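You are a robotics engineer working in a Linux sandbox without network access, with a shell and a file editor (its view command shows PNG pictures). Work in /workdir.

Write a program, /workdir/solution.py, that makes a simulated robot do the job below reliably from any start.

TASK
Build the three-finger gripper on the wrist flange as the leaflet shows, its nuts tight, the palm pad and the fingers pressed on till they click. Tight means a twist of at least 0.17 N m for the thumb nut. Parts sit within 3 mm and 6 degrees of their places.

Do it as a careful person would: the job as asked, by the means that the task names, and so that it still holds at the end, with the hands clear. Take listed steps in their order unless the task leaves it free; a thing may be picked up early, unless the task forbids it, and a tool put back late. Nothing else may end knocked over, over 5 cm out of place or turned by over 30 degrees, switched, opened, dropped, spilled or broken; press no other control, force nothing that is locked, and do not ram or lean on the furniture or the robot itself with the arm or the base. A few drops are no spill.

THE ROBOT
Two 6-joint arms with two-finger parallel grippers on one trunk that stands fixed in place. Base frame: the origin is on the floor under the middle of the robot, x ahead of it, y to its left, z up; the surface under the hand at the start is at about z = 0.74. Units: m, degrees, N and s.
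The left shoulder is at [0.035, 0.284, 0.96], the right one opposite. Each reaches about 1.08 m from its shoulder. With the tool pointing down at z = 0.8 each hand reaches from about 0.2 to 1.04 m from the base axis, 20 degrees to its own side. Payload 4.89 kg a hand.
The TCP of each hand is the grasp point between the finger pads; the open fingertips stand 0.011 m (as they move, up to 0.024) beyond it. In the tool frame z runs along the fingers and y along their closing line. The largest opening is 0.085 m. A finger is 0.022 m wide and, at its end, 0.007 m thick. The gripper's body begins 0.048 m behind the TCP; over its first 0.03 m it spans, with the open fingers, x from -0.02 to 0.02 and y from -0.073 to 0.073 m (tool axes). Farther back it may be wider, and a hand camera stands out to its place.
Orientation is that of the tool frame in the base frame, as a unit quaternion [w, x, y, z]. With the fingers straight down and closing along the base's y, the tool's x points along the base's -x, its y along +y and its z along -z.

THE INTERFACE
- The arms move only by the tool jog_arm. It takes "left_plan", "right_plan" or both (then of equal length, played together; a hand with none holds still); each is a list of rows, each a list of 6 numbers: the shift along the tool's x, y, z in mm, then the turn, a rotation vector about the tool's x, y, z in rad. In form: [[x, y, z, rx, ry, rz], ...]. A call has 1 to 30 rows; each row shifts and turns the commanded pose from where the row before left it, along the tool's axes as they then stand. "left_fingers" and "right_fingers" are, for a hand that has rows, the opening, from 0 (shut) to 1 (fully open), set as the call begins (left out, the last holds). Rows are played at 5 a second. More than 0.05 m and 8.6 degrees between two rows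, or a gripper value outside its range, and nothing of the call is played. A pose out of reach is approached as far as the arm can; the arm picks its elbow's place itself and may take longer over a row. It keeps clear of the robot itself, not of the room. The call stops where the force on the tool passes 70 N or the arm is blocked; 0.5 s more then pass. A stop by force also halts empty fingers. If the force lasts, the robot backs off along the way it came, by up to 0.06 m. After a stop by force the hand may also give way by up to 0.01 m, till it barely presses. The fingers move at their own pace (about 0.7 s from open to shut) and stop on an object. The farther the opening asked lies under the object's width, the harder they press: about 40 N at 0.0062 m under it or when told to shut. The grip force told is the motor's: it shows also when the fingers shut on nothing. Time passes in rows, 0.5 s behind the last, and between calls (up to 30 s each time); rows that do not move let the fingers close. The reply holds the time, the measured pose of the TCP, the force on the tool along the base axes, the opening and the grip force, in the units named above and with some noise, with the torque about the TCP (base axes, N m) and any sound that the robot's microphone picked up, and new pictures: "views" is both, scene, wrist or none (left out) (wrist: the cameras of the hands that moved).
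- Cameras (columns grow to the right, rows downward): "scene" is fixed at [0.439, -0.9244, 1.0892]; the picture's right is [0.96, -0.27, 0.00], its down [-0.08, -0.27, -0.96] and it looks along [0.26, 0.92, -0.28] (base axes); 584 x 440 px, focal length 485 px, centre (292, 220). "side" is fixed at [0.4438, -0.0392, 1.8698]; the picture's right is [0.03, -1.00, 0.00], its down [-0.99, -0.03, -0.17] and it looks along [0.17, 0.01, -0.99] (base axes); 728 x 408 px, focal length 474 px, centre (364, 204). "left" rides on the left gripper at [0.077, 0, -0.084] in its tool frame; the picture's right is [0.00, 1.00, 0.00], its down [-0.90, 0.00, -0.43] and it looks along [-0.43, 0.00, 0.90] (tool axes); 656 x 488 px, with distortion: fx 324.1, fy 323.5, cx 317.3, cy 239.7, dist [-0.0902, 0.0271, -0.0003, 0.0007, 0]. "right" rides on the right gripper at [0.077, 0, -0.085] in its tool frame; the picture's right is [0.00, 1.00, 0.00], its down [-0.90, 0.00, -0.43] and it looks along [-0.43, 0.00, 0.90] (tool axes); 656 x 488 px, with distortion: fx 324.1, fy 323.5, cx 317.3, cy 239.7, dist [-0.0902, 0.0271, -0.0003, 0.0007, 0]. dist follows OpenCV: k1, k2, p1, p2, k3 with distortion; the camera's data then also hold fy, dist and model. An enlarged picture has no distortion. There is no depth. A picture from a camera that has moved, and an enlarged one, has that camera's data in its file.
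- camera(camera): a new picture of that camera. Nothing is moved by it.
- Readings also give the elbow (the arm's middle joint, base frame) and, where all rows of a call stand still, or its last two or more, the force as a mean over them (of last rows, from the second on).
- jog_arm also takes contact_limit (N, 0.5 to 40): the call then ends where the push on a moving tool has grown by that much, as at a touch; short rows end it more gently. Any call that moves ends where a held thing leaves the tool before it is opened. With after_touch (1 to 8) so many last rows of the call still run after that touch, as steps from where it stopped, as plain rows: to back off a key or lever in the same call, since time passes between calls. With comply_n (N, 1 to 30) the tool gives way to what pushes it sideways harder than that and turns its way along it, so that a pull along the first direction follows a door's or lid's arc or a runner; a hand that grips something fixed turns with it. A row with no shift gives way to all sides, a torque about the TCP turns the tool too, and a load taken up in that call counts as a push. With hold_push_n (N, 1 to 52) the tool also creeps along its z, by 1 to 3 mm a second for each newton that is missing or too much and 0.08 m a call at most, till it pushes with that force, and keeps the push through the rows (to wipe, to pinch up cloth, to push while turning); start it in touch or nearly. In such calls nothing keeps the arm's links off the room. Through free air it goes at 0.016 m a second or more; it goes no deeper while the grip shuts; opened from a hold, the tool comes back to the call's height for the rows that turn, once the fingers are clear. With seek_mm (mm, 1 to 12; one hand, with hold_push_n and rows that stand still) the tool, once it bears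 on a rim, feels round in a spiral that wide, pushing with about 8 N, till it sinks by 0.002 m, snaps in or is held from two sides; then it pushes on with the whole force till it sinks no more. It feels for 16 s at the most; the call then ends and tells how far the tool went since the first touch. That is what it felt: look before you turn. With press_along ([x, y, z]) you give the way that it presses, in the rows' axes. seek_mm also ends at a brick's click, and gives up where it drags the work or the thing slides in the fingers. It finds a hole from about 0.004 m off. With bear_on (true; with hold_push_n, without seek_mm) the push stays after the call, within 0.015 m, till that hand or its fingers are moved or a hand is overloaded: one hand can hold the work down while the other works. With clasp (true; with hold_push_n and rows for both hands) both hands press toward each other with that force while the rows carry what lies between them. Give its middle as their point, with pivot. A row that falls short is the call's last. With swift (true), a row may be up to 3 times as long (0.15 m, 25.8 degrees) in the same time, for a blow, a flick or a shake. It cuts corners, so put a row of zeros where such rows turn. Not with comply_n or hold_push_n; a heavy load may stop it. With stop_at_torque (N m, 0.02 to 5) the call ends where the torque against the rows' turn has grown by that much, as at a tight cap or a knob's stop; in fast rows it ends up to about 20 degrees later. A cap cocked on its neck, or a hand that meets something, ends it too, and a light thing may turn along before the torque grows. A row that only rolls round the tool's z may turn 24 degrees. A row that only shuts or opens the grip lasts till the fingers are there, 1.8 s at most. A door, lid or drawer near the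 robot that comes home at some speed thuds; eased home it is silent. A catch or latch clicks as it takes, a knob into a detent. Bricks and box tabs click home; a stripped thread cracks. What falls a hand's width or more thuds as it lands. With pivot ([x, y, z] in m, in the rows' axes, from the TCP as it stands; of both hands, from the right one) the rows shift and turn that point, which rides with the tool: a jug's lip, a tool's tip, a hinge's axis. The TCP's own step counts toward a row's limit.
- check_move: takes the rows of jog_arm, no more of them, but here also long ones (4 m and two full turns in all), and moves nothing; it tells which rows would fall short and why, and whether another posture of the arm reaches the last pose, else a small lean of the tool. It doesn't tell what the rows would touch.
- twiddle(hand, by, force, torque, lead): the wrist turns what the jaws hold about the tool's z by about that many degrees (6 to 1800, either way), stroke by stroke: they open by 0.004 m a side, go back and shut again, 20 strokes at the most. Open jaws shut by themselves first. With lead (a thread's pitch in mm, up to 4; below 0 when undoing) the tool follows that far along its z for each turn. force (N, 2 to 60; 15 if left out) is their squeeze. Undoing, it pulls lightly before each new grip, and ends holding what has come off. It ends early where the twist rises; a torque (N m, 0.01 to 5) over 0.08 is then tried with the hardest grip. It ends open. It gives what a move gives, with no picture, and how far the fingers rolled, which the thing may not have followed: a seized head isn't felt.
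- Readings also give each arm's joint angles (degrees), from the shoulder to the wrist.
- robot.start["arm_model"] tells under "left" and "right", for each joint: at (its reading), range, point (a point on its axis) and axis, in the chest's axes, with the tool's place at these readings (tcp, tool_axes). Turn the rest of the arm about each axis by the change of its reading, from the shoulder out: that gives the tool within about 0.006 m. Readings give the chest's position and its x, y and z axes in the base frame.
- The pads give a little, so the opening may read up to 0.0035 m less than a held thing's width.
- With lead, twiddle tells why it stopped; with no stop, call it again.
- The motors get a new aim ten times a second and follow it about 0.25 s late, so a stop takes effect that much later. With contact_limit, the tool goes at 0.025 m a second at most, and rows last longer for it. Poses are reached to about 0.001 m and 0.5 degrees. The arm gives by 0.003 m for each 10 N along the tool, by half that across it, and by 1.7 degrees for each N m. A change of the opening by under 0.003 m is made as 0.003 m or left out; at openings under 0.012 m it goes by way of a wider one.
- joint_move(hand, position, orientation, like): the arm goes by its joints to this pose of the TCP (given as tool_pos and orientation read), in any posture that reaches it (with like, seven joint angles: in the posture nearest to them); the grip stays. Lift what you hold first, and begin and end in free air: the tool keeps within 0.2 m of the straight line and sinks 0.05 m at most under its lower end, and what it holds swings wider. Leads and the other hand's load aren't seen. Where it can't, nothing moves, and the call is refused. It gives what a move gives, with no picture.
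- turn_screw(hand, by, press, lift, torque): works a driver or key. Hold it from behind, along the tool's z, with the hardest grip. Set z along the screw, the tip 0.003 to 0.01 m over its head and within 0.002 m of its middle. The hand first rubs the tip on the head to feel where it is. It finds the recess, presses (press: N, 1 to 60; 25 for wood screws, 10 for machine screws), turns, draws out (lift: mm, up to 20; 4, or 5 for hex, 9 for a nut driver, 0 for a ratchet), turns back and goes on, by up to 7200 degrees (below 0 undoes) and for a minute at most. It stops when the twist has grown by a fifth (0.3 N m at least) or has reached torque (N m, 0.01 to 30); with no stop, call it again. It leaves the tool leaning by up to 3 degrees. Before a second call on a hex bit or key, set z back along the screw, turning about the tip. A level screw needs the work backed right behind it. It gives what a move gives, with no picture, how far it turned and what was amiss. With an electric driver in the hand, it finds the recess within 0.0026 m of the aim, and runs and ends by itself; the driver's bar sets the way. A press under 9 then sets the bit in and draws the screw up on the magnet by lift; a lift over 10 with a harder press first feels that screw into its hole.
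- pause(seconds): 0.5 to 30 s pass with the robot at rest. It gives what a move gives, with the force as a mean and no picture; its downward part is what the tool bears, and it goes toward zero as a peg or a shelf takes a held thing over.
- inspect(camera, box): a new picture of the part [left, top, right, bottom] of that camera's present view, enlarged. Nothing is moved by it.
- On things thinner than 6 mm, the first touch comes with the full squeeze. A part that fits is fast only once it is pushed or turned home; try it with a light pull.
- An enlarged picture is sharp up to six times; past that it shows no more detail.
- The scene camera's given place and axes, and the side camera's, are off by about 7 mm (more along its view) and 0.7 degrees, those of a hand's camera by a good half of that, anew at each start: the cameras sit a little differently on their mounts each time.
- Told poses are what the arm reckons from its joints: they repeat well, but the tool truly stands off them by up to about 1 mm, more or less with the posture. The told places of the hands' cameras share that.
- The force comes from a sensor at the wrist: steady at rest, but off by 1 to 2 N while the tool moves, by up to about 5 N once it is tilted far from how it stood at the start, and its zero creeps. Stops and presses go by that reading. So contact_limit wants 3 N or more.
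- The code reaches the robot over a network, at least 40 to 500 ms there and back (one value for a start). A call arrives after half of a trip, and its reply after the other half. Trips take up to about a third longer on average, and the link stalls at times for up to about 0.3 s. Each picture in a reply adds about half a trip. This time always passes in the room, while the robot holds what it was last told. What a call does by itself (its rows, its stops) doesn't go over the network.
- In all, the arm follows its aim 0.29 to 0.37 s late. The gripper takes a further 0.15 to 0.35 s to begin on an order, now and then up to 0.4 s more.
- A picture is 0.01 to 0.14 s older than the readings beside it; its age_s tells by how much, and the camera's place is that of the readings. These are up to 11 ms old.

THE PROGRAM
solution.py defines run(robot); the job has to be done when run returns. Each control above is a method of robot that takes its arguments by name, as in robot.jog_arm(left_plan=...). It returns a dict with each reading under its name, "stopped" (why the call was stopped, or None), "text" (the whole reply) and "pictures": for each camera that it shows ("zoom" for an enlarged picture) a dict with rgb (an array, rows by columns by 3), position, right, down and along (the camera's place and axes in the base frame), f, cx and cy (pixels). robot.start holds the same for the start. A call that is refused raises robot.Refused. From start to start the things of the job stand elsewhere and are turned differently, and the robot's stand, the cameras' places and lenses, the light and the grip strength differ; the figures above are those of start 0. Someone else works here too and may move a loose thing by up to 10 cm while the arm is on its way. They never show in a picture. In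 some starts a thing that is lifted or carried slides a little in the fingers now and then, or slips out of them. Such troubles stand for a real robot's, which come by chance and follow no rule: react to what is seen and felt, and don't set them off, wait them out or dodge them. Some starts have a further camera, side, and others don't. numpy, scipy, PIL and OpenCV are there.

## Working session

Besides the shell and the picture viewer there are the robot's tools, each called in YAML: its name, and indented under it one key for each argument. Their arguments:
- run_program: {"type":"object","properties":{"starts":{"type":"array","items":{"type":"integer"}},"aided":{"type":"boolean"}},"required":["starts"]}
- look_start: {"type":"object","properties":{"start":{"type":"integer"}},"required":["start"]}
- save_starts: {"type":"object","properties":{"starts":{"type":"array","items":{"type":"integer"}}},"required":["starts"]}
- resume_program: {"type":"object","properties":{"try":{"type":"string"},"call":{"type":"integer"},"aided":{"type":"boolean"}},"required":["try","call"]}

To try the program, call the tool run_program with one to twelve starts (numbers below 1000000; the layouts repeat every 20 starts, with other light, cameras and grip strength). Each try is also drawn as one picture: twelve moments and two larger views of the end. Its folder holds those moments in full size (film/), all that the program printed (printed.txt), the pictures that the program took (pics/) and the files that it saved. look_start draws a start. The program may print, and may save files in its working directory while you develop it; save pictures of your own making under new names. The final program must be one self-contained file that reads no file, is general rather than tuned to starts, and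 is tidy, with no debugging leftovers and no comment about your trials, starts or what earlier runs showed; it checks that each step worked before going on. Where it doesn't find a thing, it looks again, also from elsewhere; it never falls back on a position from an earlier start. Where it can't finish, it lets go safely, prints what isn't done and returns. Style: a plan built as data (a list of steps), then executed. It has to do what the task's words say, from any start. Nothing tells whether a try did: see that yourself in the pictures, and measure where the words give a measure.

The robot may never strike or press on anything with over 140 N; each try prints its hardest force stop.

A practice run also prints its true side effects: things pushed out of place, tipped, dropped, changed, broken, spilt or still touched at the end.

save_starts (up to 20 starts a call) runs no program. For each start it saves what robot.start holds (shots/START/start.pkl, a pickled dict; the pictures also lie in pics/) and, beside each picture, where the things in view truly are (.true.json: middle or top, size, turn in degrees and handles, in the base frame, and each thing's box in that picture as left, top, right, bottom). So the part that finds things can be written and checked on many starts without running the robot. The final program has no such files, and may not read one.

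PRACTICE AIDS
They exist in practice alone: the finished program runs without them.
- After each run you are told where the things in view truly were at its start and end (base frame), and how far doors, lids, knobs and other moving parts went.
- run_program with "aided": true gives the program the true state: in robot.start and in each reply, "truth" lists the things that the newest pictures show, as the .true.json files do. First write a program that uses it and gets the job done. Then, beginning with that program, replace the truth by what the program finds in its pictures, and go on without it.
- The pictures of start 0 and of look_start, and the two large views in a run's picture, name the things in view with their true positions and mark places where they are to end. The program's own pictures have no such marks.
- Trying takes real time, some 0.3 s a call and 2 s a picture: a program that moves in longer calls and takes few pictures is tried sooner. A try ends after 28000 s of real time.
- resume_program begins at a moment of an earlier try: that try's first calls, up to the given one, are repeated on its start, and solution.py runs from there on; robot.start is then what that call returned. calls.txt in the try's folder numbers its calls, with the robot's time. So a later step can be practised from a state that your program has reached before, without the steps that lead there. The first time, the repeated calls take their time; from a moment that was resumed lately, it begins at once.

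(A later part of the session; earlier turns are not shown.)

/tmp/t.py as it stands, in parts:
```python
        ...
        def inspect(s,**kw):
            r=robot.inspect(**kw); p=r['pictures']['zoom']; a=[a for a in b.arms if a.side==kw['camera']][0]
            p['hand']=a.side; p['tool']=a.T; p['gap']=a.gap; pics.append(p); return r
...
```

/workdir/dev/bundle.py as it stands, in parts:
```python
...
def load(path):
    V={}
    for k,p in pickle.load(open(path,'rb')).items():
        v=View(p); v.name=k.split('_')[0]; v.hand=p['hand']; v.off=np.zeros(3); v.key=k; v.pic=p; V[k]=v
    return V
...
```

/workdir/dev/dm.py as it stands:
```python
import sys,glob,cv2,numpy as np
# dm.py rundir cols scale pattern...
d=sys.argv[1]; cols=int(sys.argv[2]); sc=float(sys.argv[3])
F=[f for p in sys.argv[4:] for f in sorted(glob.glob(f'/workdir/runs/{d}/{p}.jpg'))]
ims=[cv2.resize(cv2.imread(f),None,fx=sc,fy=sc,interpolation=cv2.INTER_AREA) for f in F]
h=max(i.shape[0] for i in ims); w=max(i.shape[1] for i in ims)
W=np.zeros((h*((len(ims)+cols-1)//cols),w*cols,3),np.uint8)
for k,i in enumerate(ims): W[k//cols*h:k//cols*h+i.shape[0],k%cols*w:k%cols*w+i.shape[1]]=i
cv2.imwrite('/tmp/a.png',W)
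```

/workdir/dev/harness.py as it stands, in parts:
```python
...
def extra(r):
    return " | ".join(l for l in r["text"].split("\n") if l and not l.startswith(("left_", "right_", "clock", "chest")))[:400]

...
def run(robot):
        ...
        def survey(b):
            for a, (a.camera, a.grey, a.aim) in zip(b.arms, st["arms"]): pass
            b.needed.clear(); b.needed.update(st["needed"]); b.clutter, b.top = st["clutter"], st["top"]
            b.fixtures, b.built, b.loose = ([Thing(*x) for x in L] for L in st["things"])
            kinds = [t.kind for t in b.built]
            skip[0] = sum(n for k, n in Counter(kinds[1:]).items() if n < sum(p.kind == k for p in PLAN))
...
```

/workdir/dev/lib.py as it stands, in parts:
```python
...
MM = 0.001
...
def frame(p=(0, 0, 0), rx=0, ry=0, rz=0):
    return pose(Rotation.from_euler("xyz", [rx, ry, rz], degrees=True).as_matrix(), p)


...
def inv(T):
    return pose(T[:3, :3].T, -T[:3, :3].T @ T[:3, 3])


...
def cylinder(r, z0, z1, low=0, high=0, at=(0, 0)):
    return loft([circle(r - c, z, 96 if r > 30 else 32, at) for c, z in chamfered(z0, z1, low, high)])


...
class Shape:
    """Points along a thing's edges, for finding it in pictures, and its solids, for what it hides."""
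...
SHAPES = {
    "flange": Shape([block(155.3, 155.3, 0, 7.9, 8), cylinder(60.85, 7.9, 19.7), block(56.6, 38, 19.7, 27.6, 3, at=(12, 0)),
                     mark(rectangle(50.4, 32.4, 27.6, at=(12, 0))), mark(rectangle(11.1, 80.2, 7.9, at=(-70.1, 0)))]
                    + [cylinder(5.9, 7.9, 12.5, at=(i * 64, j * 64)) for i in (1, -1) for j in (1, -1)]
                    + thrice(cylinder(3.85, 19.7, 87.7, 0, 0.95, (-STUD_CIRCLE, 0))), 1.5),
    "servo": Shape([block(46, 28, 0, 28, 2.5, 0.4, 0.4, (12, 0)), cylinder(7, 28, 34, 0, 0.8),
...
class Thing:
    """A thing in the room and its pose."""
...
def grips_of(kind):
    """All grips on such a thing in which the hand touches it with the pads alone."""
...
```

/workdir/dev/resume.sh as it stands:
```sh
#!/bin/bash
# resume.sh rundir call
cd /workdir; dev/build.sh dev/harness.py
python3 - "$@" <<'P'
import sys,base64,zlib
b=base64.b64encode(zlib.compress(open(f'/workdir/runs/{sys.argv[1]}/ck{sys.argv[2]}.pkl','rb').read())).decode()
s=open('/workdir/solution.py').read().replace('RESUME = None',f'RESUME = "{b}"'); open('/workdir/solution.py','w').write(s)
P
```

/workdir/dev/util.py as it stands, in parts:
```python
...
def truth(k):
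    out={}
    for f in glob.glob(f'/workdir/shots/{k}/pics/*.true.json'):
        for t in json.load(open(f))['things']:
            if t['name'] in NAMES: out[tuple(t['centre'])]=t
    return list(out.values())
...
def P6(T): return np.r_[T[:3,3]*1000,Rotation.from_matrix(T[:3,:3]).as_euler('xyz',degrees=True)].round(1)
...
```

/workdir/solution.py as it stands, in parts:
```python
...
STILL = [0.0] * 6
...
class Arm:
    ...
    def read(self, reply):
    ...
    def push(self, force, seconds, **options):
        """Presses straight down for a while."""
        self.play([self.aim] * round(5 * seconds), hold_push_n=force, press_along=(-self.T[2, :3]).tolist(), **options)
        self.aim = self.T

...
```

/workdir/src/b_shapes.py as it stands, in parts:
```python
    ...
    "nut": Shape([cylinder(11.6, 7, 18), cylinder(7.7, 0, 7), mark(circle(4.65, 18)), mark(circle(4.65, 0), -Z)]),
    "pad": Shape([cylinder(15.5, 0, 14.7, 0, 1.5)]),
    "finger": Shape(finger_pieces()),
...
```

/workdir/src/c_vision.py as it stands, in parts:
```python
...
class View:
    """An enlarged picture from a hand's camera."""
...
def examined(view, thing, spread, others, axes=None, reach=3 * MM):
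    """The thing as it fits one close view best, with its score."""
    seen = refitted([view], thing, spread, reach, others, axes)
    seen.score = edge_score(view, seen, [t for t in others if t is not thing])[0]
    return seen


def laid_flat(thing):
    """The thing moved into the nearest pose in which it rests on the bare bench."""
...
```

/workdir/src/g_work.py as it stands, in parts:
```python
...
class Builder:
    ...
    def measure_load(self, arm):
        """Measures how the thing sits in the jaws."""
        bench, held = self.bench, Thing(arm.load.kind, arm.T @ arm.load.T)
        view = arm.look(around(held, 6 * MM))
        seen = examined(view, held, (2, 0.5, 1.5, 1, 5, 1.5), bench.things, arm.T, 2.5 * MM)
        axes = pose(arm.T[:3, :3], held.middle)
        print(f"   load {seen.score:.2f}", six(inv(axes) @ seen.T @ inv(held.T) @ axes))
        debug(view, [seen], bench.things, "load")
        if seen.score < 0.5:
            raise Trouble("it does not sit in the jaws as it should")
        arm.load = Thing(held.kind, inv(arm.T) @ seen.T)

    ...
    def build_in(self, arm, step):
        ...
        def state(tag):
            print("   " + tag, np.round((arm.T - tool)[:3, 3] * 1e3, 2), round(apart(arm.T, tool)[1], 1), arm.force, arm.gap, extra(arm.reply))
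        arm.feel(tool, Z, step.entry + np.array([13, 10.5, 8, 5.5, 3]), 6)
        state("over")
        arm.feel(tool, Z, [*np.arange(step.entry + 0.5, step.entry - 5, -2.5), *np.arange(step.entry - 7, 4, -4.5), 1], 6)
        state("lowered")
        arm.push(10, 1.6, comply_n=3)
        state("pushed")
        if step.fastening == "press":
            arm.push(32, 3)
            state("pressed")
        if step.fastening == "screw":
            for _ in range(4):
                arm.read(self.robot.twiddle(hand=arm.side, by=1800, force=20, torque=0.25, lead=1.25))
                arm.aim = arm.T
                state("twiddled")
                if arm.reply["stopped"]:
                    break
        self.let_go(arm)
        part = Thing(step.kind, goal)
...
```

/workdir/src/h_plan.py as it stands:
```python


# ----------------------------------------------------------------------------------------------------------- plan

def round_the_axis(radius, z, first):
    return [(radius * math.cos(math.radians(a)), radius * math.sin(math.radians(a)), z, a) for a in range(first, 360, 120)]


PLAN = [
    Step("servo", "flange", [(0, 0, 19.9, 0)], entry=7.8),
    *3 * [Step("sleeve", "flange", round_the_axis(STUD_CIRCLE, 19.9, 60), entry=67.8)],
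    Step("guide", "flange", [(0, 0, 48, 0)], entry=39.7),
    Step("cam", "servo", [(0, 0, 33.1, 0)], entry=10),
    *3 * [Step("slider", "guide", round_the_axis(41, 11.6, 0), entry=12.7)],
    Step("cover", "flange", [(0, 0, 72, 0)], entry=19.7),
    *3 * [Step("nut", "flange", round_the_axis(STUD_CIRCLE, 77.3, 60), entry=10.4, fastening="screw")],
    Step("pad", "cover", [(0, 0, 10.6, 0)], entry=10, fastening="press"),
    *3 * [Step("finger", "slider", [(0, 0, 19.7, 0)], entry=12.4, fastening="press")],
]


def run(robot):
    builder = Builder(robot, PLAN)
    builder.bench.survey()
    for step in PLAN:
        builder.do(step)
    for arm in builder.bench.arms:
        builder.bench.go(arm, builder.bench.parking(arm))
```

View /tmp/a.png

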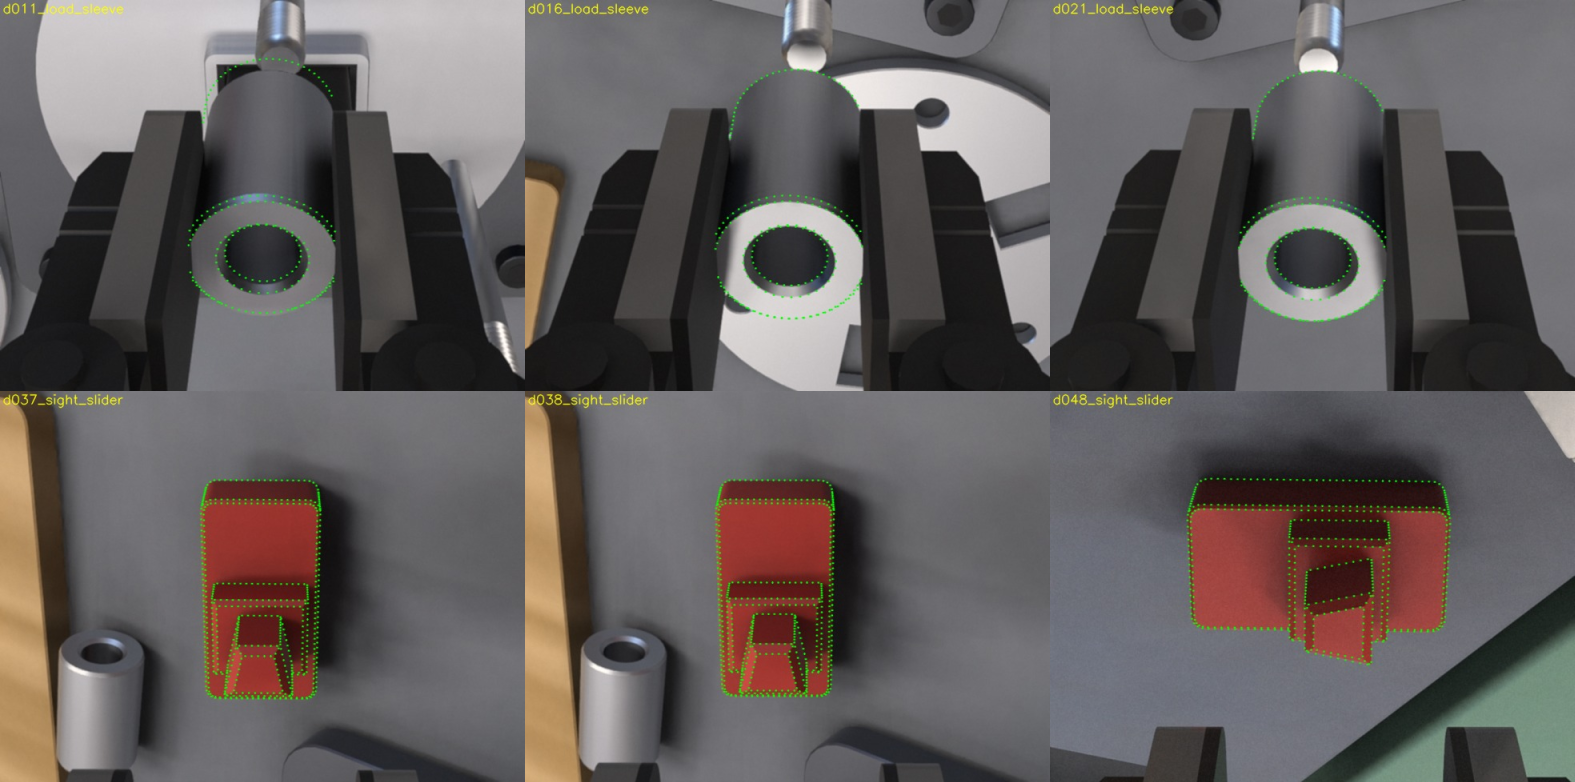

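```bash
cd /workdir && cat dev/util.py | head -60; python3 - <<'E'
import pickle,numpy as np,cv2,json,glob
ims=[]
for n in ['d079_sight_pad','d080_load_pad']:
    d=pickle.load(open(f'runs/014_start20/{n}.pkl','rb'))
    im=cv2.GaussianBlur(d['rgb'].astype(np.float32),(0,0),1.0)
    ims.append(np.clip((im-10)*4.5,0,255).astype(np.uint8)[...,::-1])
cv2.imwrite('/tmp/a.png',np.hstack(ims))
f=sorted(glob.glob('shots/*/*.true.json')+glob.glob('shots/*/pics/*.true.json'))[:12]
for x in f:
    j=json.load(open(x))
    L=j if isinstance(j,list) else j.get('things',j)
    for t in (L if isinstance(L,list) else L.values()):
        if 'pad' in str(t): print(t); break
E
```

```text
import sys,pickle,glob,json,time,os
sys.path.insert(0,'/workdir/dev')
os.system('cat /workdir/src/*.py > /workdir/dev/lib.py') if not os.environ.get('NOBUILD') else None
from lib import *
import lib
np.set_printoptions(precision=2,suppress=True,linewidth=200)
NAMES={'servo motor':'servo','spacer sleeve':'sleeve','guide plate':'guide','cam disc':'cam','finger slider':'slider','cover plate':'cover','thumb nut':'nut','palm pad':'pad','gripper finger':'finger'}
class FakeRobot:
    def __init__(s,k): s.start=pickle.load(open(f'/workdir/shots/{k}/start.pkl','rb'))
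def survey(k):
    r=FakeRobot(k); A={s:Arm(r,s) for s in ('left','right')}; V=[]
    for p in pickle.load(open(glob.glob(f'/workdir/runs/0[01][019]_start{k}/survey.pkl')[0],'rb')):
        a=A[p['hand']]; a.T=p['tool']; V.append(View(p,a))
    return A,V
def truth(k):
    out={}
    for f in glob.glob(f'/workdir/shots/{k}/pics/*.true.json'):
        for t in json.load(open(f))['things']:
            if t['name'] in NAMES: out[tuple(t['centre'])]=t
    return list(out.values())
def overlay(v,things,zoom=1,others=(),col=(0,255,0)):
    im=cv2.resize(v.rgb,None,fx=zoom,fy=zoom,interpolation=cv2.INTER_CUBIC).copy()
    if things:
        for u in (v.pixels(v.edges_of(things,others,3000)[0])+.5)*zoom-.5:
            cv2.circle(im,(int(round(u[0]*16)),int(round(u[1]*16))),10,col,-1,cv2.LINE_AA,4)
    return im
def crop(v,things,size=300,others=(),pad=1.3,draw=True):
    t=things[0]; r=t.shape.radius*pad/v.pixel_size(t.middle); z=size/2/r; c=v.pixels(t.middle)
    im=cv2.warpAffine(v.rgb,np.array([[z,0,size/2-z*c[0]],[0,z,size/2-z*c[1]]]),(size,size),flags=cv2.INTER_CUBIC)
    if draw:
      for u in (v.pixels(v.edges_of(things,others,3000)[0])-c)*z+size/2:
        cv2.circle(im,(int(round(u[0]*16)),int(round(u[1]*16))),9,(0,255,0),-1,cv2.LINE_AA,4)
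    return im
def caption(im,s): cv2.putText(im,s,(3,14),0,.45,(255,255,0),1,cv2.LINE_AA); return im
def show(ims,cols,out='/tmp/a.png',scale=1):
    h=max(i.shape[0] for i in ims); w=max(i.shape[1] for i in ims)
    W=np.zeros((h*((len(ims)+cols-1)//cols),w*cols,3),np.uint8)
    for k,i in enumerate(ims): W[k//cols*h:k//cols*h+i.shape[0],k%cols*w:k%cols*w+i.shape[1]]=i
    if scale!=1: W=cv2.resize(W,None,fx=scale,fy=scale,interpolation=cv2.INTER_AREA)
    cv2.imwrite(out,W[...,::-1])
def P6(T): return np.r_[T[:3,3]*1000,Rotation.from_matrix(T[:3,:3]).as_euler('xyz',degrees=True)].round(1)
def calibrated(k,run='012'):
    d=pickle.load(open(f'/workdir/runs/{run}_start{k}/cal.pkl','rb')); b=Bench(FakeRobot(k%20),{}); V=[]
    for a in b.arms: a.camera=d['cam'][a.side]; a.grey=d['grey'][a.side]
    for p in d['pics']:
        a=[a for a in b.arms if a.side==p['hand']][0]; a.T=p['tool']; a.gap=p['gap']; V.append(View(p,a))
    b.built=[Thing('flange',d['flange'])]
    return b,V
{'name': 'palm pad', 'centre': [0.84, -0.314, 0.748], 'size': [0.031, 0.031, 0.015], 'yaw': -80.0, 'tilt': 0, 'foot_top_z': [0.74, 0.755], 'box': [39, 313, 61, 330]}
{'name': 'palm pad', 'centre': [0.84, -0.314, 0.748], 'size': [0.031, 0.031, 0.015], 'yaw': -80.0, 'tilt': 0, 'foot_top_z': [0.74, 0.755], 'box': [298, 259, 318, 281]}
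{'name': 'palm pad', 'centre': [0.84, -0.314, 0.748], 'size': [0.031, 0.031, 0.015], 'yaw': -80.0, 'tilt': 0, 'foot_top_z': [0.74, 0.755], 'box': [422, 290, 443, 307]}
{'name': 'palm pad', 'centre': [0.84, -0.314, 0.748], 'size': [0.031, 0.031, 0.015], 'yaw': -80.0, 'tilt': 0, 'foot_top_z': [0.74, 0.755], 'box': [477, 120, 491, 134]}
{'name': 'palm pad', 'centre': [0.952, -0.3, 0.748], 'size': [0.031, 0.031, 0.015], 'yaw': -41.0, 'tilt': 0, 'foot_top_z': [0.74, 0.755], 'box': [45, 380, 65, 398]}
{'name': 'palm pad', 'centre': [0.952, -0.3, 0.748], 'size': [0.031, 0.031, 0.015], 'yaw': -41.0, 'tilt': 0, 'foot_top_z': [0.74, 0.755], 'box': [323, 354, 340, 370]}
{'name': 'palm pad', 'centre': [0.952, -0.3, 0.748], 'size': [0.031, 0.031, 0.015], 'yaw': -41.0, 'tilt': 0, 'foot_top_z': [0.74, 0.755], 'box': [490, 258, 510, 273]}
{'name': 'palm pad', 'centre': [0.952, -0.3, 0.748], 'size': [0.031, 0.031, 0.015], 'yaw': -41.0, 'tilt': 0, 'foot_top_z': [0.74, 0.755], 'box': [463, 81, 477, 95]}
{'name': 'palm pad', 'centre': [0.727, -0.2, 0.748], 'size': [0.031, 0.031, 0.015], 'yaw': -13.0, 'tilt': 0, 'foot_top_z': [0.74, 0.755], 'box': [62, 207, 85, 228]}
{'name': 'palm pad', 'centre': [0.727, -0.2, 0.748], 'size': [0.031, 0.031, 0.015], 'yaw': -13.0, 'tilt': 0, 'foot_top_z': [0.74, 0.755], 'box': [401, 194, 428, 219]}
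{'name': 'palm pad', 'centre': [0.727, -0.2, 0.748], 'size': [0.031, 0.031, 0.015], 'yaw': -13.0, 'tilt': 0, 'foot_top_z': [0.74, 0.755], 'box': [415, 289, 432, 303]}
{'name': 'palm pad', 'centre': [0.727, -0.2, 0.748], 'size': [0.031, 0.031, 0.015], 'yaw': -13.0, 'tilt': 0, 'foot_top_z': [0.74, 0.755], 'box': [471, 123, 485, 137]}
```

View /tmp/a.png

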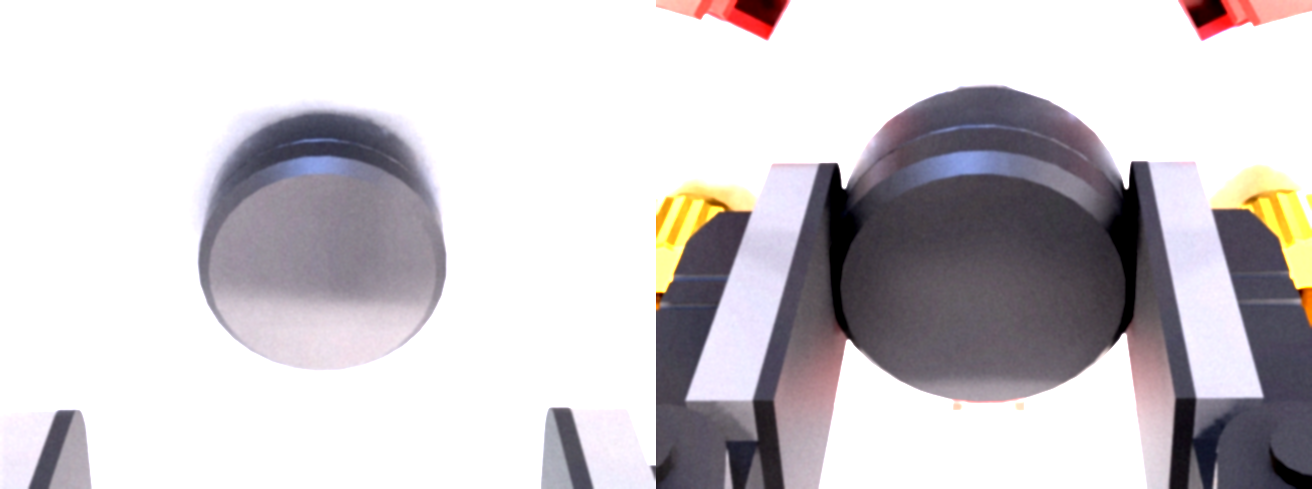

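```bash
cd /workdir && cat >> dev/util.py <<'E'
class FA: pass
def dview(run,name):
    d=pickle.load(open(glob.glob(f'/workdir/runs/{run}/{name}*.pkl')[0],'rb')); a=FA(); a.T=d['tool']; a.camera=d['camera']; a.gap=d['gap']; a.grey=d['grey']; a.side=d['side']
    v=View(dict(rgb=d['rgb'],f=d['f'],cx=d['centre'][0]+.5,cy=d['centre'][1]+.5),a)
    return v,[Thing(*t) for t in d['things']],[Thing(*t) for t in d['others']]
E
python3 - <<'E'
import sys; sys.path.insert(0,'dev')
from util import *
v1,(t1,),o1=dview('014_start20','d079'); v2,(t2,),o2=dview('014_start20','d080')
g=[g for g in grips_of('pad') if g.builds]
t2=Thing('pad',frame(t2.middle-0.0074*Z))
def pad(r,h,c,s): return Shape([cylinder(r,0,s),cylinder(r,s,h,0,c)])
for r in (15.3,15.5):
  for h in (14.7,15,15.3):
    for c in (1.4,1.6):
      best=[]
      for s in (7.5,8,8.5,9):
        SHAPES['pad']=pad(r,h,c,s)
        a=examined(v1,laid_flat(t1),(4,4,.05,.03,.03,6),[],reach=1.5*MM)
        b=examined(v2,t2,(2,.5,2,.1,.1,1),[],v2.tool)
        best.append((round(a.score+b.score,3),s,round(a.score,2),round(b.score,2),P6(inv(v2.tool)@b.T)[:3]))
      print(r,h,c,max(best))
E
```

```text
15.3 14.7 1.4 (np.float64(1.522), 8, np.float64(0.69), np.float64(0.84), array([ 1.2, -0.2, 25.9]))
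15.3 14.7 1.6 (np.float64(1.461), 8, np.float64(0.63), np.float64(0.83), array([ 1.5, -0.2, 25.3]))
15.3 15 1.4 (np.float64(1.53), 8, np.float64(0.71), np.float64(0.82), array([ 1. , -0.2, 26.4]))
15.3 15 1.6 (np.float64(1.47), 8, np.float64(0.66), np.float64(0.81), array([ 1.3, -0.2, 25.8]))
15.3 15.3 1.4 (np.float64(1.523), 8.5, np.float64(0.71), np.float64(0.81), array([ 1.1, -0.2, 26.5]))
15.3 15.3 1.6 (np.float64(1.469), 8.5, np.float64(0.67), np.float64(0.8), array([ 1.5, -0.2, 25.9]))
15.5 14.7 1.4 (np.float64(1.594), 8, np.float64(0.75), np.float64(0.84), array([ 0.3, -0.2, 27. ]))
15.5 14.7 1.6 (np.float64(1.573), 8, np.float64(0.73), np.float64(0.84), array([ 0.7, -0.2, 26.4]))
15.5 15 1.4 (np.float64(1.583), 8, np.float64(0.75), np.float64(0.83), array([ 0.1, -0.2, 27.5]))
15.5 15 1.6 (np.float64(1.558), 8, np.float64(0.73), np.float64(0.82), array([ 0.5, -0.2, 27. ]))
15.5 15.3 1.4 (np.float64(1.557), 8.5, np.float64(0.73), np.float64(0.82), array([ 0.2, -0.2, 27.7]))
15.5 15.3 1.6 (np.float64(1.54), 8.5, np.float64(0.73), np.float64(0.81), array([ 0.7, -0.2, 27. ]))
```

```bash
cd /workdir && python3 - <<'E'
import re
s=open('src/b_shapes.py').read()
s=s.replace('"pad": Shape([cylinder(15.5, 0, 14.7, 0, 1.5)]),','"pad": Shape([cylinder(15.5, 0, 8), cylinder(15.5, 8, 14.8, 0, 1.45)]),')
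open('src/b_shapes.py','w').write(s)
s=open('src/h_plan.py').read()
s=s.replace('[(0, 0, 10.6, 0)], entry=10,','[(0, 0, 12.6, 0)], entry=8,')
open('src/h_plan.py','w').write(s)
s=open('src/g_work.py').read()
s=s.replace('(2, 0.5, 1.5, 1, 5, 1.5)','(1, 0.5, 1, 1, 1.5, 1.5)')
s=s.replace('''            arm.push(32, 3)
            state("pressed")
''','''            for f in (16, 24, 32, 40):
                arm.push(f, 2)
                state("pressed")
            print("   keys", list(arm.reply))
''')
open('src/g_work.py','w').write(s)
E
cat > dev/exp1.py <<'E'

_run2 = run
def run(robot):
    s = robot.start
    np.set_printoptions(suppress=True, linewidth=200)
    def say(tag, r, side):
        print(tag, r[side + "_tool_pos"], r[side + "_finger_gap"], r[side + "_gripper_force"], r[side + "_ft_force"], r[side + "_ft_torque"], extra(r)[60:])
    if s["clock"] < 800:
        side = "left"; say("start", s, side)
        def pic(n): cv2.imwrite(f"x{n}.jpg", robot.inspect(camera=side, box=[230, 130, 400, 256])["pictures"]["zoom"]["rgb"][..., ::-1])
        pic(0)
        say("wait", robot.pause(seconds=2), side)
        say("up", robot.jog_arm(left_plan=[[0, 0, -3, 0, 0, 0]] * 3), side); pic(1)
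        say("up", robot.jog_arm(left_plan=[[0, 0, -5, 0, 0, 0]] * 3), side); pic(2)
        return
    side = "right"; say("start", s, side); print(s["right_joint angles"])
    say("shut", robot.jog_arm(right_plan=[STILL] * 3, right_fingers=0), side)
    for i in range(8):
        say("roll", robot.jog_arm(right_plan=[[0, 0, 0, 0, 0, math.radians(0.6 if i < 5 else 3)]] * 2 + [STILL] * 2), side)
    say("open", robot.jog_arm(right_plan=[STILL] * 3, right_fingers=0.42), side)
    r = robot.jog_arm(right_plan=[[0, 0, -11, 0, 0, 0]] * 5 + [STILL])
    robot.start = r
    class R:
        start = r
        def __getattr__(self, k): return getattr(robot, k)
    _run2(R())
E
sed -i 's/for a, (a.camera, a.grey, a.aim) in zip(b.arms, st\["arms"\]): pass/for a, (a.camera, a.grey, aim) in zip(b.arms, st["arms"]): a.aim = aim if apart(aim, a.T)[0] < 0.002 and apart(aim, a.T)[1] < 1 else a.T/' dev/harness.py
dev/resume.sh 014_start20 374; cat dev/exp1.py | grep -v "robot.start = r" >> solution.py; python3 -c "import solution"
```

```text
(no output)
```

resume_program:
  try: "014_start20"
  call: 370

```text
start 20: the program ran to its end; ended at 1730 s after 190 calls; force stops 0; side effects: none; picture: runs/015_start20/film.png
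truly, at the start (base frame, m): servo motor middle [0.76, 0.278, 0.761], turned -52.0 degrees; spacer sleeve middle [0.648, 0.22, 0.754], turned 179.0 degrees; spacer sleeve middle [0.572, 0.144, 0.754], turned -96.0 degrees; spacer sleeve middle [0.666, 0.262, 0.754], turned 47.0 degrees; guide plate middle [0.773, 0.147, 0.752], turned -172.0 degrees; cam disc middle [0.717, 0.366, 0.749], turned 161.0 degrees; finger slider middle [0.565, -0.4, 0.756], turned 123.0 degrees; finger slider middle [0.965, -0.328, 0.756], turned 94.0 degrees; finger slider middle [0.955, -0.219, 0.756], turned -96.0 degrees; cover plate middle [0.819, -0.183, 0.751], turned -13.0 degrees; thumb nut middle [0.846, -0.044, 0.749], turned -114.0 degrees; thumb nut middle [0.751, -0.381, 0.749], turned 15.0 degrees; thumb nut middle [0.553, -0.161, 0.749], turned -168.0 degrees; palm pad middle [0.84, -0.314, 0.748], turned -80.0 degrees; gripper finger middle [0.6, -0.01, 0.75], turned 98.0 degrees; gripper finger middle [0.619, -0.104, 0.753], turned -82.0 degrees
truly, at the end (base frame, m): servo motor middle [0.738, -0.01, 0.781], turned -90.0 degrees; spacer sleeve middle [0.678, -0.01, 0.774], turned -180.0 degrees; spacer sleeve middle [0.75, -0.051, 0.774], turned -169.0 degrees; spacer sleeve middle [0.75, 0.032, 0.774], turned -31.0 degrees; guide plate middle [0.725, -0.009, 0.801], turned 150.0 degrees; cam disc middle [0.726, -0.01, 0.803], turned 147.0 degrees; finger slider middle [0.764, -0.009, 0.814], turned -91.0 degrees; finger slider middle [0.708, 0.022, 0.814], turned 31.0 degrees; finger slider middle [0.706, -0.043, 0.814], turned 149.0 degrees; cover plate middle [0.725, -0.01, 0.824], turned 29.0 degrees; thumb nut middle [0.749, -0.051, 0.828], turned -129.0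 degrees; thumb nut middle [0.749, 0.032, 0.828], turned -12.0 degrees; thumb nut middle [0.677, -0.01, 0.828], turned 172.0 degrees; palm pad middle [0.725, -0.01, 0.833], turned -82.0 degrees; gripper finger middle [0.706, 0.025, 0.86], turned 31.0 degrees; gripper finger middle [0.704, -0.046, 0.86], turned 149.0 degrees
start [0.7496, 0.0311, 0.8523] 0.0356 0.0 [0.2, 0.1, -0.5] [-0.02, 0.01, -0.01] 
[23.9, 53.5, 0.0, 53.9, 106.8, 90.3, 148.9]
shut [0.7496, 0.0311, 0.8524] 0.024 28.9 [1.1, 0.0, 0.0] [0.13, 0.14, -0.01] .0]
roll [0.7496, 0.0311, 0.8524] 0.0235 28.6 [0.1, 0.1, 0.0] [0.05, -0.04, 0.12] .0]
roll [0.7497, 0.0312, 0.8524] 0.0235 29.1 [-0.1, 0.1, 0.6] [0.03, 0.09, 0.16] .0]
roll [0.7497, 0.0312, 0.8524] 0.0235 28.4 [-0.7, -0.4, 0.2] [0.02, -0.11, 0.14] .0]
roll [0.7497, 0.0312, 0.8523] 0.0235 28.7 [0.9, -0.3, 0.2] [-0.05, -0.03, 0.14] .0]
roll [0.7497, 0.0312, 0.8523] 0.0235 28.6 [0.1, -0.4, -0.3] [0.08, 0.0, 0.2] .0]
roll [0.7498, 0.0312, 0.8523] 0.024 28.5 [-0.1, 0.6, 0.5] [-0.06, -0.06, 0.14] .0]
roll [0.7498, 0.0312, 0.8523] 0.024 29.0 [0.8, -0.5, 0.3] [0.07, 0.05, 0.08] 0]
roll [0.7497, 0.0312, 0.8523] 0.0235 28.9 [0.7, -0.5, -0.1] [0.11, 0.07, 0.09] 0]
open [0.7497, 0.0312, 0.8523] 0.0356 0.1 [0.1, -1.1, 0.0] [0.18, 0.02, -0.01] 0]
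real 751 s cpu 17
```

resume_program:
  try: "014_start39"
  call: 194

```text
start 39: the program ran to its end; ended at 340 s after 6 calls; force stops 0; side effects: gr slider2 is still touched; picture: runs/016_start39/film.png
truly, at the start (base frame, m): servo motor middle [0.729, 0.195, 0.761], turned 14.0 degrees; spacer sleeve middle [0.538, 0.233, 0.754], turned 99.0 degrees; spacer sleeve middle [0.536, 0.096, 0.754], turned 69.0 degrees; spacer sleeve middle [0.463, 0.415, 0.754], turned -137.0 degrees; guide plate middle [0.622, 0.388, 0.752], turned -59.0 degrees; cam disc middle [0.442, 0.322, 0.749], turned 71.0 degrees; finger slider middle [0.787, 0.044, 0.756], turned 136.0 degrees; finger slider middle [0.506, -0.288, 0.756], turned -153.0 degrees; finger slider middle [0.518, 0.012, 0.756], turned -89.0 degrees; cover plate middle [0.701, -0.054, 0.751], turned -174.0 degrees; thumb nut middle [0.766, -0.199, 0.749], turned -40.0 degrees; thumb nut middle [0.644, -0.153, 0.749], turned 166.0 degrees; thumb nut middle [0.774, 0.103, 0.749], turned 2.0 degrees; palm pad middle [0.751, -0.274, 0.748], turned 159.0 degrees; gripper finger middle [0.777, 0.176, 0.75], turned 57.0 degrees; gripper finger middle [0.466, 0.101, 0.75], turned 132.0 degrees
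truly, at the end (base frame, m): servo motor middle [0.637, 0.09, 0.781], turned -90.0 degrees; spacer sleeve middle [0.649, 0.049, 0.774], turned 29.0 degrees; spacer sleeve middle [0.558, -0.036, 0.749], turned 82.0 degrees; spacer sleeve middle [0.649, 0.131, 0.774], turned -84.0 degrees; guide plate middle [0.626, 0.09, 0.801], turned -90.0 degrees; cam disc middle [0.626, 0.09, 0.803], turned 30.0 degrees; finger slider middle [0.787, 0.044, 0.756], turned 136.0 degrees; finger slider middle [0.506, -0.288, 0.756], turned -153.0 degrees; finger slider middle [0.517, 0.024, 0.774], turned -88.0 degrees; cover plate middle [0.701, -0.054, 0.751], turned -174.0 degrees; thumb nut middle [0.766, -0.199, 0.749], turned -40.0 degrees; thumb nut middle [0.644, -0.153, 0.749], turned 166.0 degrees; thumb nut middle [0.774, 0.103, 0.749], turned 2.0 degrees; gripper finger middle [0.777, 0.176, 0.75], turned 57.0 degrees; gripper finger middle [0.466, 0.101, 0.75], turned 132.0 degrees; gripper finger middle [0.563, -0.302, 0.75], turned -120.0 degrees
start [0.5214, 0.0284, 0.7811] 0.0108 42.4 [0.9, 1.4, 3.5] [-0.18, 0.13, -0.1] .0]
wait [0.5214, 0.0283, 0.7811] 0.0108 43.3 [1.0, 0.7, 3.6] [-0.16, 0.13, -0.11] 
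up [0.5206, 0.0339, 0.7862] 0.0108 42.9 [0.5, 0.1, -0.3] [-0.05, 0.03, -0.07] .0]
up [0.5204, 0.0419, 0.799] 0.0108 42.6 [1.0, 0.4, -1.1] [-0.12, 0.11, -0.11] .0]
```

```bash
cd /workdir && cat runs/015_start20/log.txt | sed 's/[a-z]* joints allow a turn[^]]*\]//' | cut -c1-260; ls runs/014_start20/film | head -30
```

```text
[374] pad: right builds=True tilt 4/0 w 31 at [ 0.841 -0.314  0.749] t 1355.8 1355.8
[376]    sight pad 0.65 flat 0.75 moved -1.1 -0.7 -1.9 0.6 4.4 -6.7 free-flat 0.7 -0.2 0.5 -2.5 -8.5 2.8
[379]    at grasp -0.6 -0.3 -0.2 -0.2 0.2 -0.3
[381]    gap 0.0308 [ 0.72 -0.17  1.3 ]
[384]    load 0.85 0.0 -0.2 0.7 0.4 -0.5 -0.8
[385]    stack 0.60 [ 0.69 -0.54  0.68]
[386]    over [ 0.73  0.43 10.25] 0.1 [ 0.6 -0.6  0.7] 0.0308 
[387]    lowered [-0.07 -0.07  1.55] 0.1 [ 0.  -0.2 -0.1] 0.0308 
[388]    pushed [0.43 0.33 0.65] 0.2 [-1.12 -0.75  9.03] 0.0308 
[389]    pressed [0.33 0.33 0.45] 0.3 [-0.6  -0.22 15.23] 0.0308 
[390]    pressed [  0.93   0.23 -10.15] 0.5 [-1.5  -2.2  18.52] 0.0305  | heard: snap
[391]    pressed [  0.93   0.23 -10.25] 0.7 [-4.07 -4.93 30.78] 0.0305 
[392]    pressed [  0.93   0.23 -10.25] 0.7 [-6.08 -6.01 39.15] 0.0305 
[392]    keys ['stopped', 'text', 'clock', 'left_tool_pos', 'left_orientation', 'left_ft_force', 'left_mean force', 'left_ft_torque', 'left_finger_gap', 'left_gripper_force', 'left_joint angles', 'left_elbow', 'right_tool_pos', 'right_orientation', 'right_ft_f
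[397]    stack 0.63 [ 0.89 -0.49  0.96]
[397]    built 0.67 0.1 -0.0 -0.7 -0.3 -0.7 0.4 flat 0.65 -0.3 0.2 -0.0 -0.0 -0.0 -0.7
[397] finger: right builds=False tilt 22/2 w 21 at [ 0.619 -0.104  0.752] t 1406.2 1355.8
[399]    sight finger 0.85 flat 0.49 moved -0.7 -0.2 0.3 0.3 -0.1 0.6 free-flat -1.3 -1.5 -1.0 2.1 -1.2 22.8
[402]    at grasp 0.7 0.3 -0.2 0.0 -0.0 0.1
[404]    gap 0.0205 [0.4  0.98 2.27]
[407]    load 0.77 -1.1 -0.9 0.5 -0.1 -0.4 1.0
[409]    down -0.2 -0.2 0.1 0.2 -0.3 0.1 [-0.1  0.4  0.7]
[412] finger: left builds=False tilt 29/28 w 21 at [ 0.6   -0.011  0.75 ] t 1434.3 1355.8
[416]    sight finger 0.87 flat 0.79 moved 0.3 2.1 0.7 1.1 0.3 1.1 free-flat -0.2 2.9 0.2 1.9 0.2 1.1
[419]    at grasp -0.7 0.1 0.1 -0.1 0.2 0.4
[421]    gap 0.0205 [-0.24  2.38 -2.57]
[424]    load 0.88 1.1 1.9 -0.7 -0.6 -1.4 3.4
[426]    down -0.0 0.2 0.4 0.1 0.1 -0.4 [ 0.2  0.2 -1. ]
[429] finger: left builds=False tilt 47/45 w 21 at [0.57  0.145 0.75 ] t 1441.5 1473.2
[431]    sight finger 0.86 flat 0.82 moved -0.7 0.0 -0.9 -0.0 0.6 0.0 free-flat 0.0 -0.3 -0.3 -2.0 0.0 -0.5
[434]    at grasp 0.7 -0.1 0.1 -0.3 0.0 0.3
[436]    gap 0.0205 [ 0.86 -0.82 -2.38]
[439]    load 0.82 -1.4 -0.0 0.1 0.5 0.1 -0.5
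[441]    down -0.0 0.1 -0.2 0.2 -0.2 0.2 [2.7 4.9 1. ]
[444] finger: left builds=True tilt 0/0 w 17 at [0.57  0.145 0.78 ] t 1441.5 1500.8
[446]    sight finger 0.85 flat 0.81 moved -1.0 -0.6 3.1 -0.0 -0.7 -1.1 free-flat -0.7 0.0 3.1 -0.0 -0.7 -0.5
[449]    at grasp -0.0 0.1 -0.3 -0.2 0.2 0.2
[451]    gap 0.0181 [ 0.68  2.07 -1.  ]
[454]    load 0.82 0.7 -0.0 -0.2 0.3 -1.1 -0.2
[455]    stack 0.64 [-0.13 -0.17  0.59]
[456]    over [ 0.59 -0.21 15.76] 0.4 [ 0.   1.9 -1.4] 0.0181 
[457]    lowered [ 0.49  0.79 14.26] 0.4 [ 1.   2.1 -2. ] 0.0181  | stopped in row 3 (left hand): the force on the tool changed by as much as was asked; the commanded pose now lies on the row's line, as far along as the tool got
[458]    pushed [0.39 0.19 4.96] 0.3 [-0.44  2.8   6.97] 0.0181 
[459]    pressed [0.59 0.29 3.96] 0.2 [-1.39  2.88 14.97] 0.0181  | heard: snap
[460]    pressed [0.69 0.19 3.96] 0.2 [-2.22  3.41 22.53] 0.0181 
[461]    pressed [ 0.49  0.09 -2.94] 0.4 [-2.89  4.09 28.21] 0.0181 
[462]    pressed [  0.49   0.19 -33.34] 0.4 [-2.87  4.37 25.87] 0.0181 
[462]    keys ['stopped', 'text', 'clock', 'left_tool_pos', 'left_orientation', 'left_ft_force', 'left_mean force', 'left_ft_torque', 'left_finger_gap', 'left_gripper_force', 'left_joint angles', 'left_elbow', 'right_tool_pos', 'right_orientation', 'right_ft_f
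[467]    stack 0.70 [-0.09 -0.02  0.95]
[467]    built 0.75 0.3 0.1 2.3 0.1 -0.2 -0.5 flat 0.75 1.1 0.1 0.0 0.0 0.0 -0.3
[467] finger: left builds=False tilt 47/45 w 21 at [0.67  0.265 0.75 ] t 1441.5 1548.3
[469]    sight finger 0.87 flat 0.86 moved 0.0 0.0 -1.7 -0.0 -0.4 -0.0 free-flat -0.0 -0.3 0.8 0.2 0.1 0.1
[472]    at grasp -0.0 0.0 0.1 -0.2 -0.1 0.1
[474]    gap 0.0205 [ 2.24  4.63 -1.7 ]
[477]    load 0.83 0.4 0.5 -1.9 0.0 0.2 1.2
[479]    down -0.2 0.1 -0.3 -0.0 0.2 0.1 [ 0.4 -1.1 -2.6]
[482] finger: left builds=True tilt 0/0 w 17 at [0.665 0.265 0.78 ] t 1441.5 1581.1
[484]    sight finger 0.88 flat 0.78 moved 1.3 -0.5 3.4 -0.0 1.5 0.2 free-flat 0.3 0.2 3.4 -0.0 1.5 -0.1
[486]    sight finger 0.87 flat 0.76 moved 0.2 0.0 -0.2 -0.0 0.1 -0.3 free-flat 0.2 0.2 3.2 -0.0 1.6 -0.2
[489]    at grasp -0.1 0.2 0.4 0.1 -0.1 -0.2
[491]    gap 0.0181 [ 0.61  2.08 -0.87]
[494]    load 0.79 -0.8 0.3 1.9 0.5 0.6 1.0
[495]    stack 0.68 [0.09 0.12 0.87]
[496]    over [-1.18  0.97 16.49] 0.6 [ 0.5  2.  -1.5] 0.0181 
[497]    lowered [ 0.12 -0.73  2.49] 0.4 [-0.1  2.3  2.2] 0.0181 
[498]    pushed [ 0.52 -0.83  2.29] 0.4 [-0.99  2.66  8.68] 0.0181 
[499]    pressed [ 0.92 -0.43  1.49] 0.5 [-1.97  3.53 14.7 ] 0.0181  | heard: snap
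[500]    pressed [ 0.92 -0.33  1.29] 0.8 [-1.38  3.96 22.53] 0.0181 
[501]    pressed [ 1.42 -0.53 -4.61] 0.7 [-2.52  4.07 28.48] 0.0181 
[502]    pressed [  1.52  -1.33 -32.81] 1.0 [-1.24  2.8  26.9 ] 0.0181 
[502]    keys ['stopped', 'text', 'clock', 'left_tool_pos', 'left_orientation', 'left_ft_force', 'left_mean force', 'left_ft_torque', 'left_finger_gap', 'left_gripper_force', 'left_joint angles', 'left_elbow', 'right_tool_pos', 'right_orientation', 'right_ft_f
[507]    stack 0.66 [ 0.12 -0.05  1.04]
[507]    built 0.80 -0.3 -0.3 2.8 0.1 0.6 0.0 flat 0.80 -1.3 -0.5 0.0 0.0 0.0 0.1
[507] finger: right builds=False tilt 47/45 w 21 at [ 0.53 -0.28  0.75] t 1441.5 1630.5
[511]    sight finger 0.88 flat 0.86 moved 0.3 0.0 -0.3 -0.0 -0.0 0.0 free-flat 0.1 -0.2 -0.3 -2.0 0.0 -0.7
[514]    at grasp -0.2 0.5 -0.1 0.2 -0.1 0.3
[516]    gap 0.0205 [ 3.3  -0.04  2.94]
[519]    load 0.82 -0.5 -0.4 0.8 0.9 0.2 0.1
[521]    down -0.6 0.3 0.2 -0.2 -0.4 0.1 [ 3.7 -0.6  3.7]
[524] finger: left builds=True tilt 0/0 w 17 at [0.565 0.14  0.78 ] t 1667.9 1637.3
[528]    sight finger 0.86 flat 0.82 moved -2.4 -0.4 3.3 0.1 -0.6 0.2 free-flat -0.7 0.2 3.3 0.1 -0.6 0.7
[530]    sight finger 0.85 flat 0.81 moved -0.2 -0.2 1.0 -0.1 -0.2 0.3 free-flat -1.0 0.2 4.3 -0.0 -0.9 0.6
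[533]    at grasp 0.0 0.2 -0.8 0.1 -0.4 -0.1
[535]    gap 0.0181 [ 0.25  2.02 -1.57]
[538]    load 0.75 0.9 0.0 -0.2 0.2 -0.2 0.0
[539]    stack 0.59 [0.28 0.42 0.31]
[540]    over [-0.37 -1.26 16.96] 0.1 [-0.2  1.8  2. ] 0.0181 
[541]    lowered [-0.47 -0.86 16.36] 0.1 [-0.2  1.9 -0.6] 0.0181  | stopped in row 3 (left hand): the force on the tool changed by as much as was asked; the commanded pose now lies on the row's line, as far along as the tool got
[542]    pushed [-0.47  0.34  9.06] 0.2 [-0.83  1.41  6.13] 0.0181 
[543]    pressed [-0.17 -0.16  5.96] 0.2 [-2.16  2.63 13.01] 0.0181  | heard: snap
[544]    pressed [ 0.43 -0.06  5.66] 0.3 [-3.08  2.79 22.77] 0.0181 
[545]    pressed [ 1.83  0.14 -3.04] 1.0 [-1.72  3.51 27.04] 0.0181 
[546]    pressed [ 1.93 -0.16 -3.34] 1.3 [-2.1   4.48 38.8 ] 0.0181 
[546]    keys ['stopped', 'text', 'clock', 'left_tool_pos', 'left_orientation', 'left_ft_force', 'left_mean force', 'left_ft_torque', 'left_finger_gap', 'left_gripper_force', 'left_joint angles', 'left_elbow', 'right_tool_pos', 'right_orientation', 'right_ft_f
[551]    stack 0.57 [0.1  0.97 0.5 ]
[551]    built 0.77 0.3 -0.3 3.3 0.2 -0.3 0.1 flat 0.78 1.4 -0.5 -0.0 0.0 0.0 -0.5
[553] real 751 s cpu 17
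00_0s.png
01_33s.png
02_78s.png
03_106s.png
04_189s.png
05_264s.png
06_365s.png
07_504s.png
08_743s.png
09_945s.png
10_1148s.png
11_1365s.png
```

```bash
cd /workdir && python3 dev/dm.py 016_start39 3 0.8 'x*'
```

```text
(no output)
```

View /tmp/a.png

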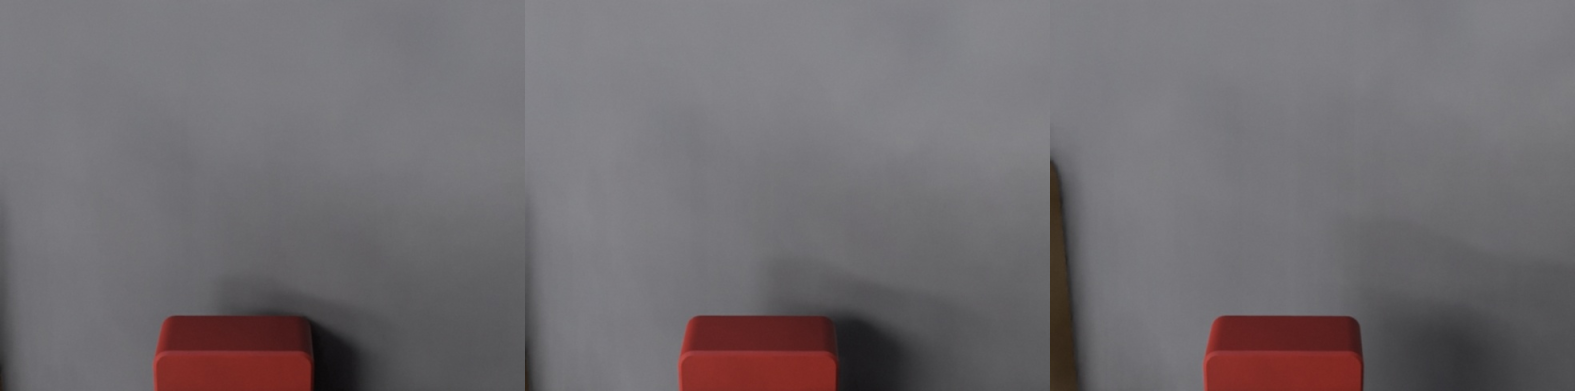

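```bash
cd /workdir && ls runs/015_start20/*.jpg | xargs -n1 basename | tr '\n' ' '; python3 - <<'E'
import sys; sys.path.insert(0,'dev')
from util import *
for k in (0,2,3,5):
  for t in truth(k):
    if 'gripper finger' in t['name']: print(k,t['centre'],t['size'],t['tilt'],t['foot_top_z'])
E
python3 dev/dm.py 015_start20 3 0.8 'd006*' 'd008*' 'd010*' 'd011*' 'd012*' 'd013*'
```

```text
d001_sight_pad.jpg d002_load_pad.jpg d003_stack_nut.jpg d004_stack_nut.jpg d005_built_pad.jpg d006_sight_finger.jpg d007_load_finger.jpg d008_sight_finger.jpg d009_load_finger.jpg d010_sight_finger.jpg d011_load_finger.jpg d012_sight_finger.jpg d013_load_finger.jpg d014_stack_pad.jpg d015_stack_pad.jpg d016_built_finger.jpg d017_sight_finger.jpg d018_load_finger.jpg d019_sight_finger.jpg d020_sight_finger.jpg d021_load_finger.jpg d022_stack_finger.jpg d023_stack_finger.jpg d024_built_finger.jpg d025_sight_finger.jpg d026_load_finger.jpg d027_sight_finger.jpg d028_sight_finger.jpg d029_load_finger.jpg d030_stack_finger.jpg d031_stack_finger.jpg d032_built_finger.jpg 0 [0.6, -0.01, 0.75] [0.022, 0.026, 0.08] 92 [0.738, 0.762]
0 [0.619, -0.104, 0.753] [0.022, 0.026, 0.08] 90 [0.738, 0.769]
2 [0.836, -0.029, 0.75] [0.022, 0.026, 0.08] 92 [0.738, 0.762]
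2 [0.743, 0.061, 0.758] [0.022, 0.026, 0.08] 92 [0.746, 0.77]
3 [0.558, -0.315, 0.75] [0.022, 0.026, 0.08] 92 [0.738, 0.762]
3 [0.577, -0.005, 0.75] [0.022, 0.026, 0.08] 92 [0.738, 0.762]
5 [0.728, 0.005, 0.754] [0.022, 0.026, 0.08] 85 [0.74, 0.768]
5 [0.658, -0.378, 0.75] [0.022, 0.026, 0.08] 92 [0.738, 0.762]
```

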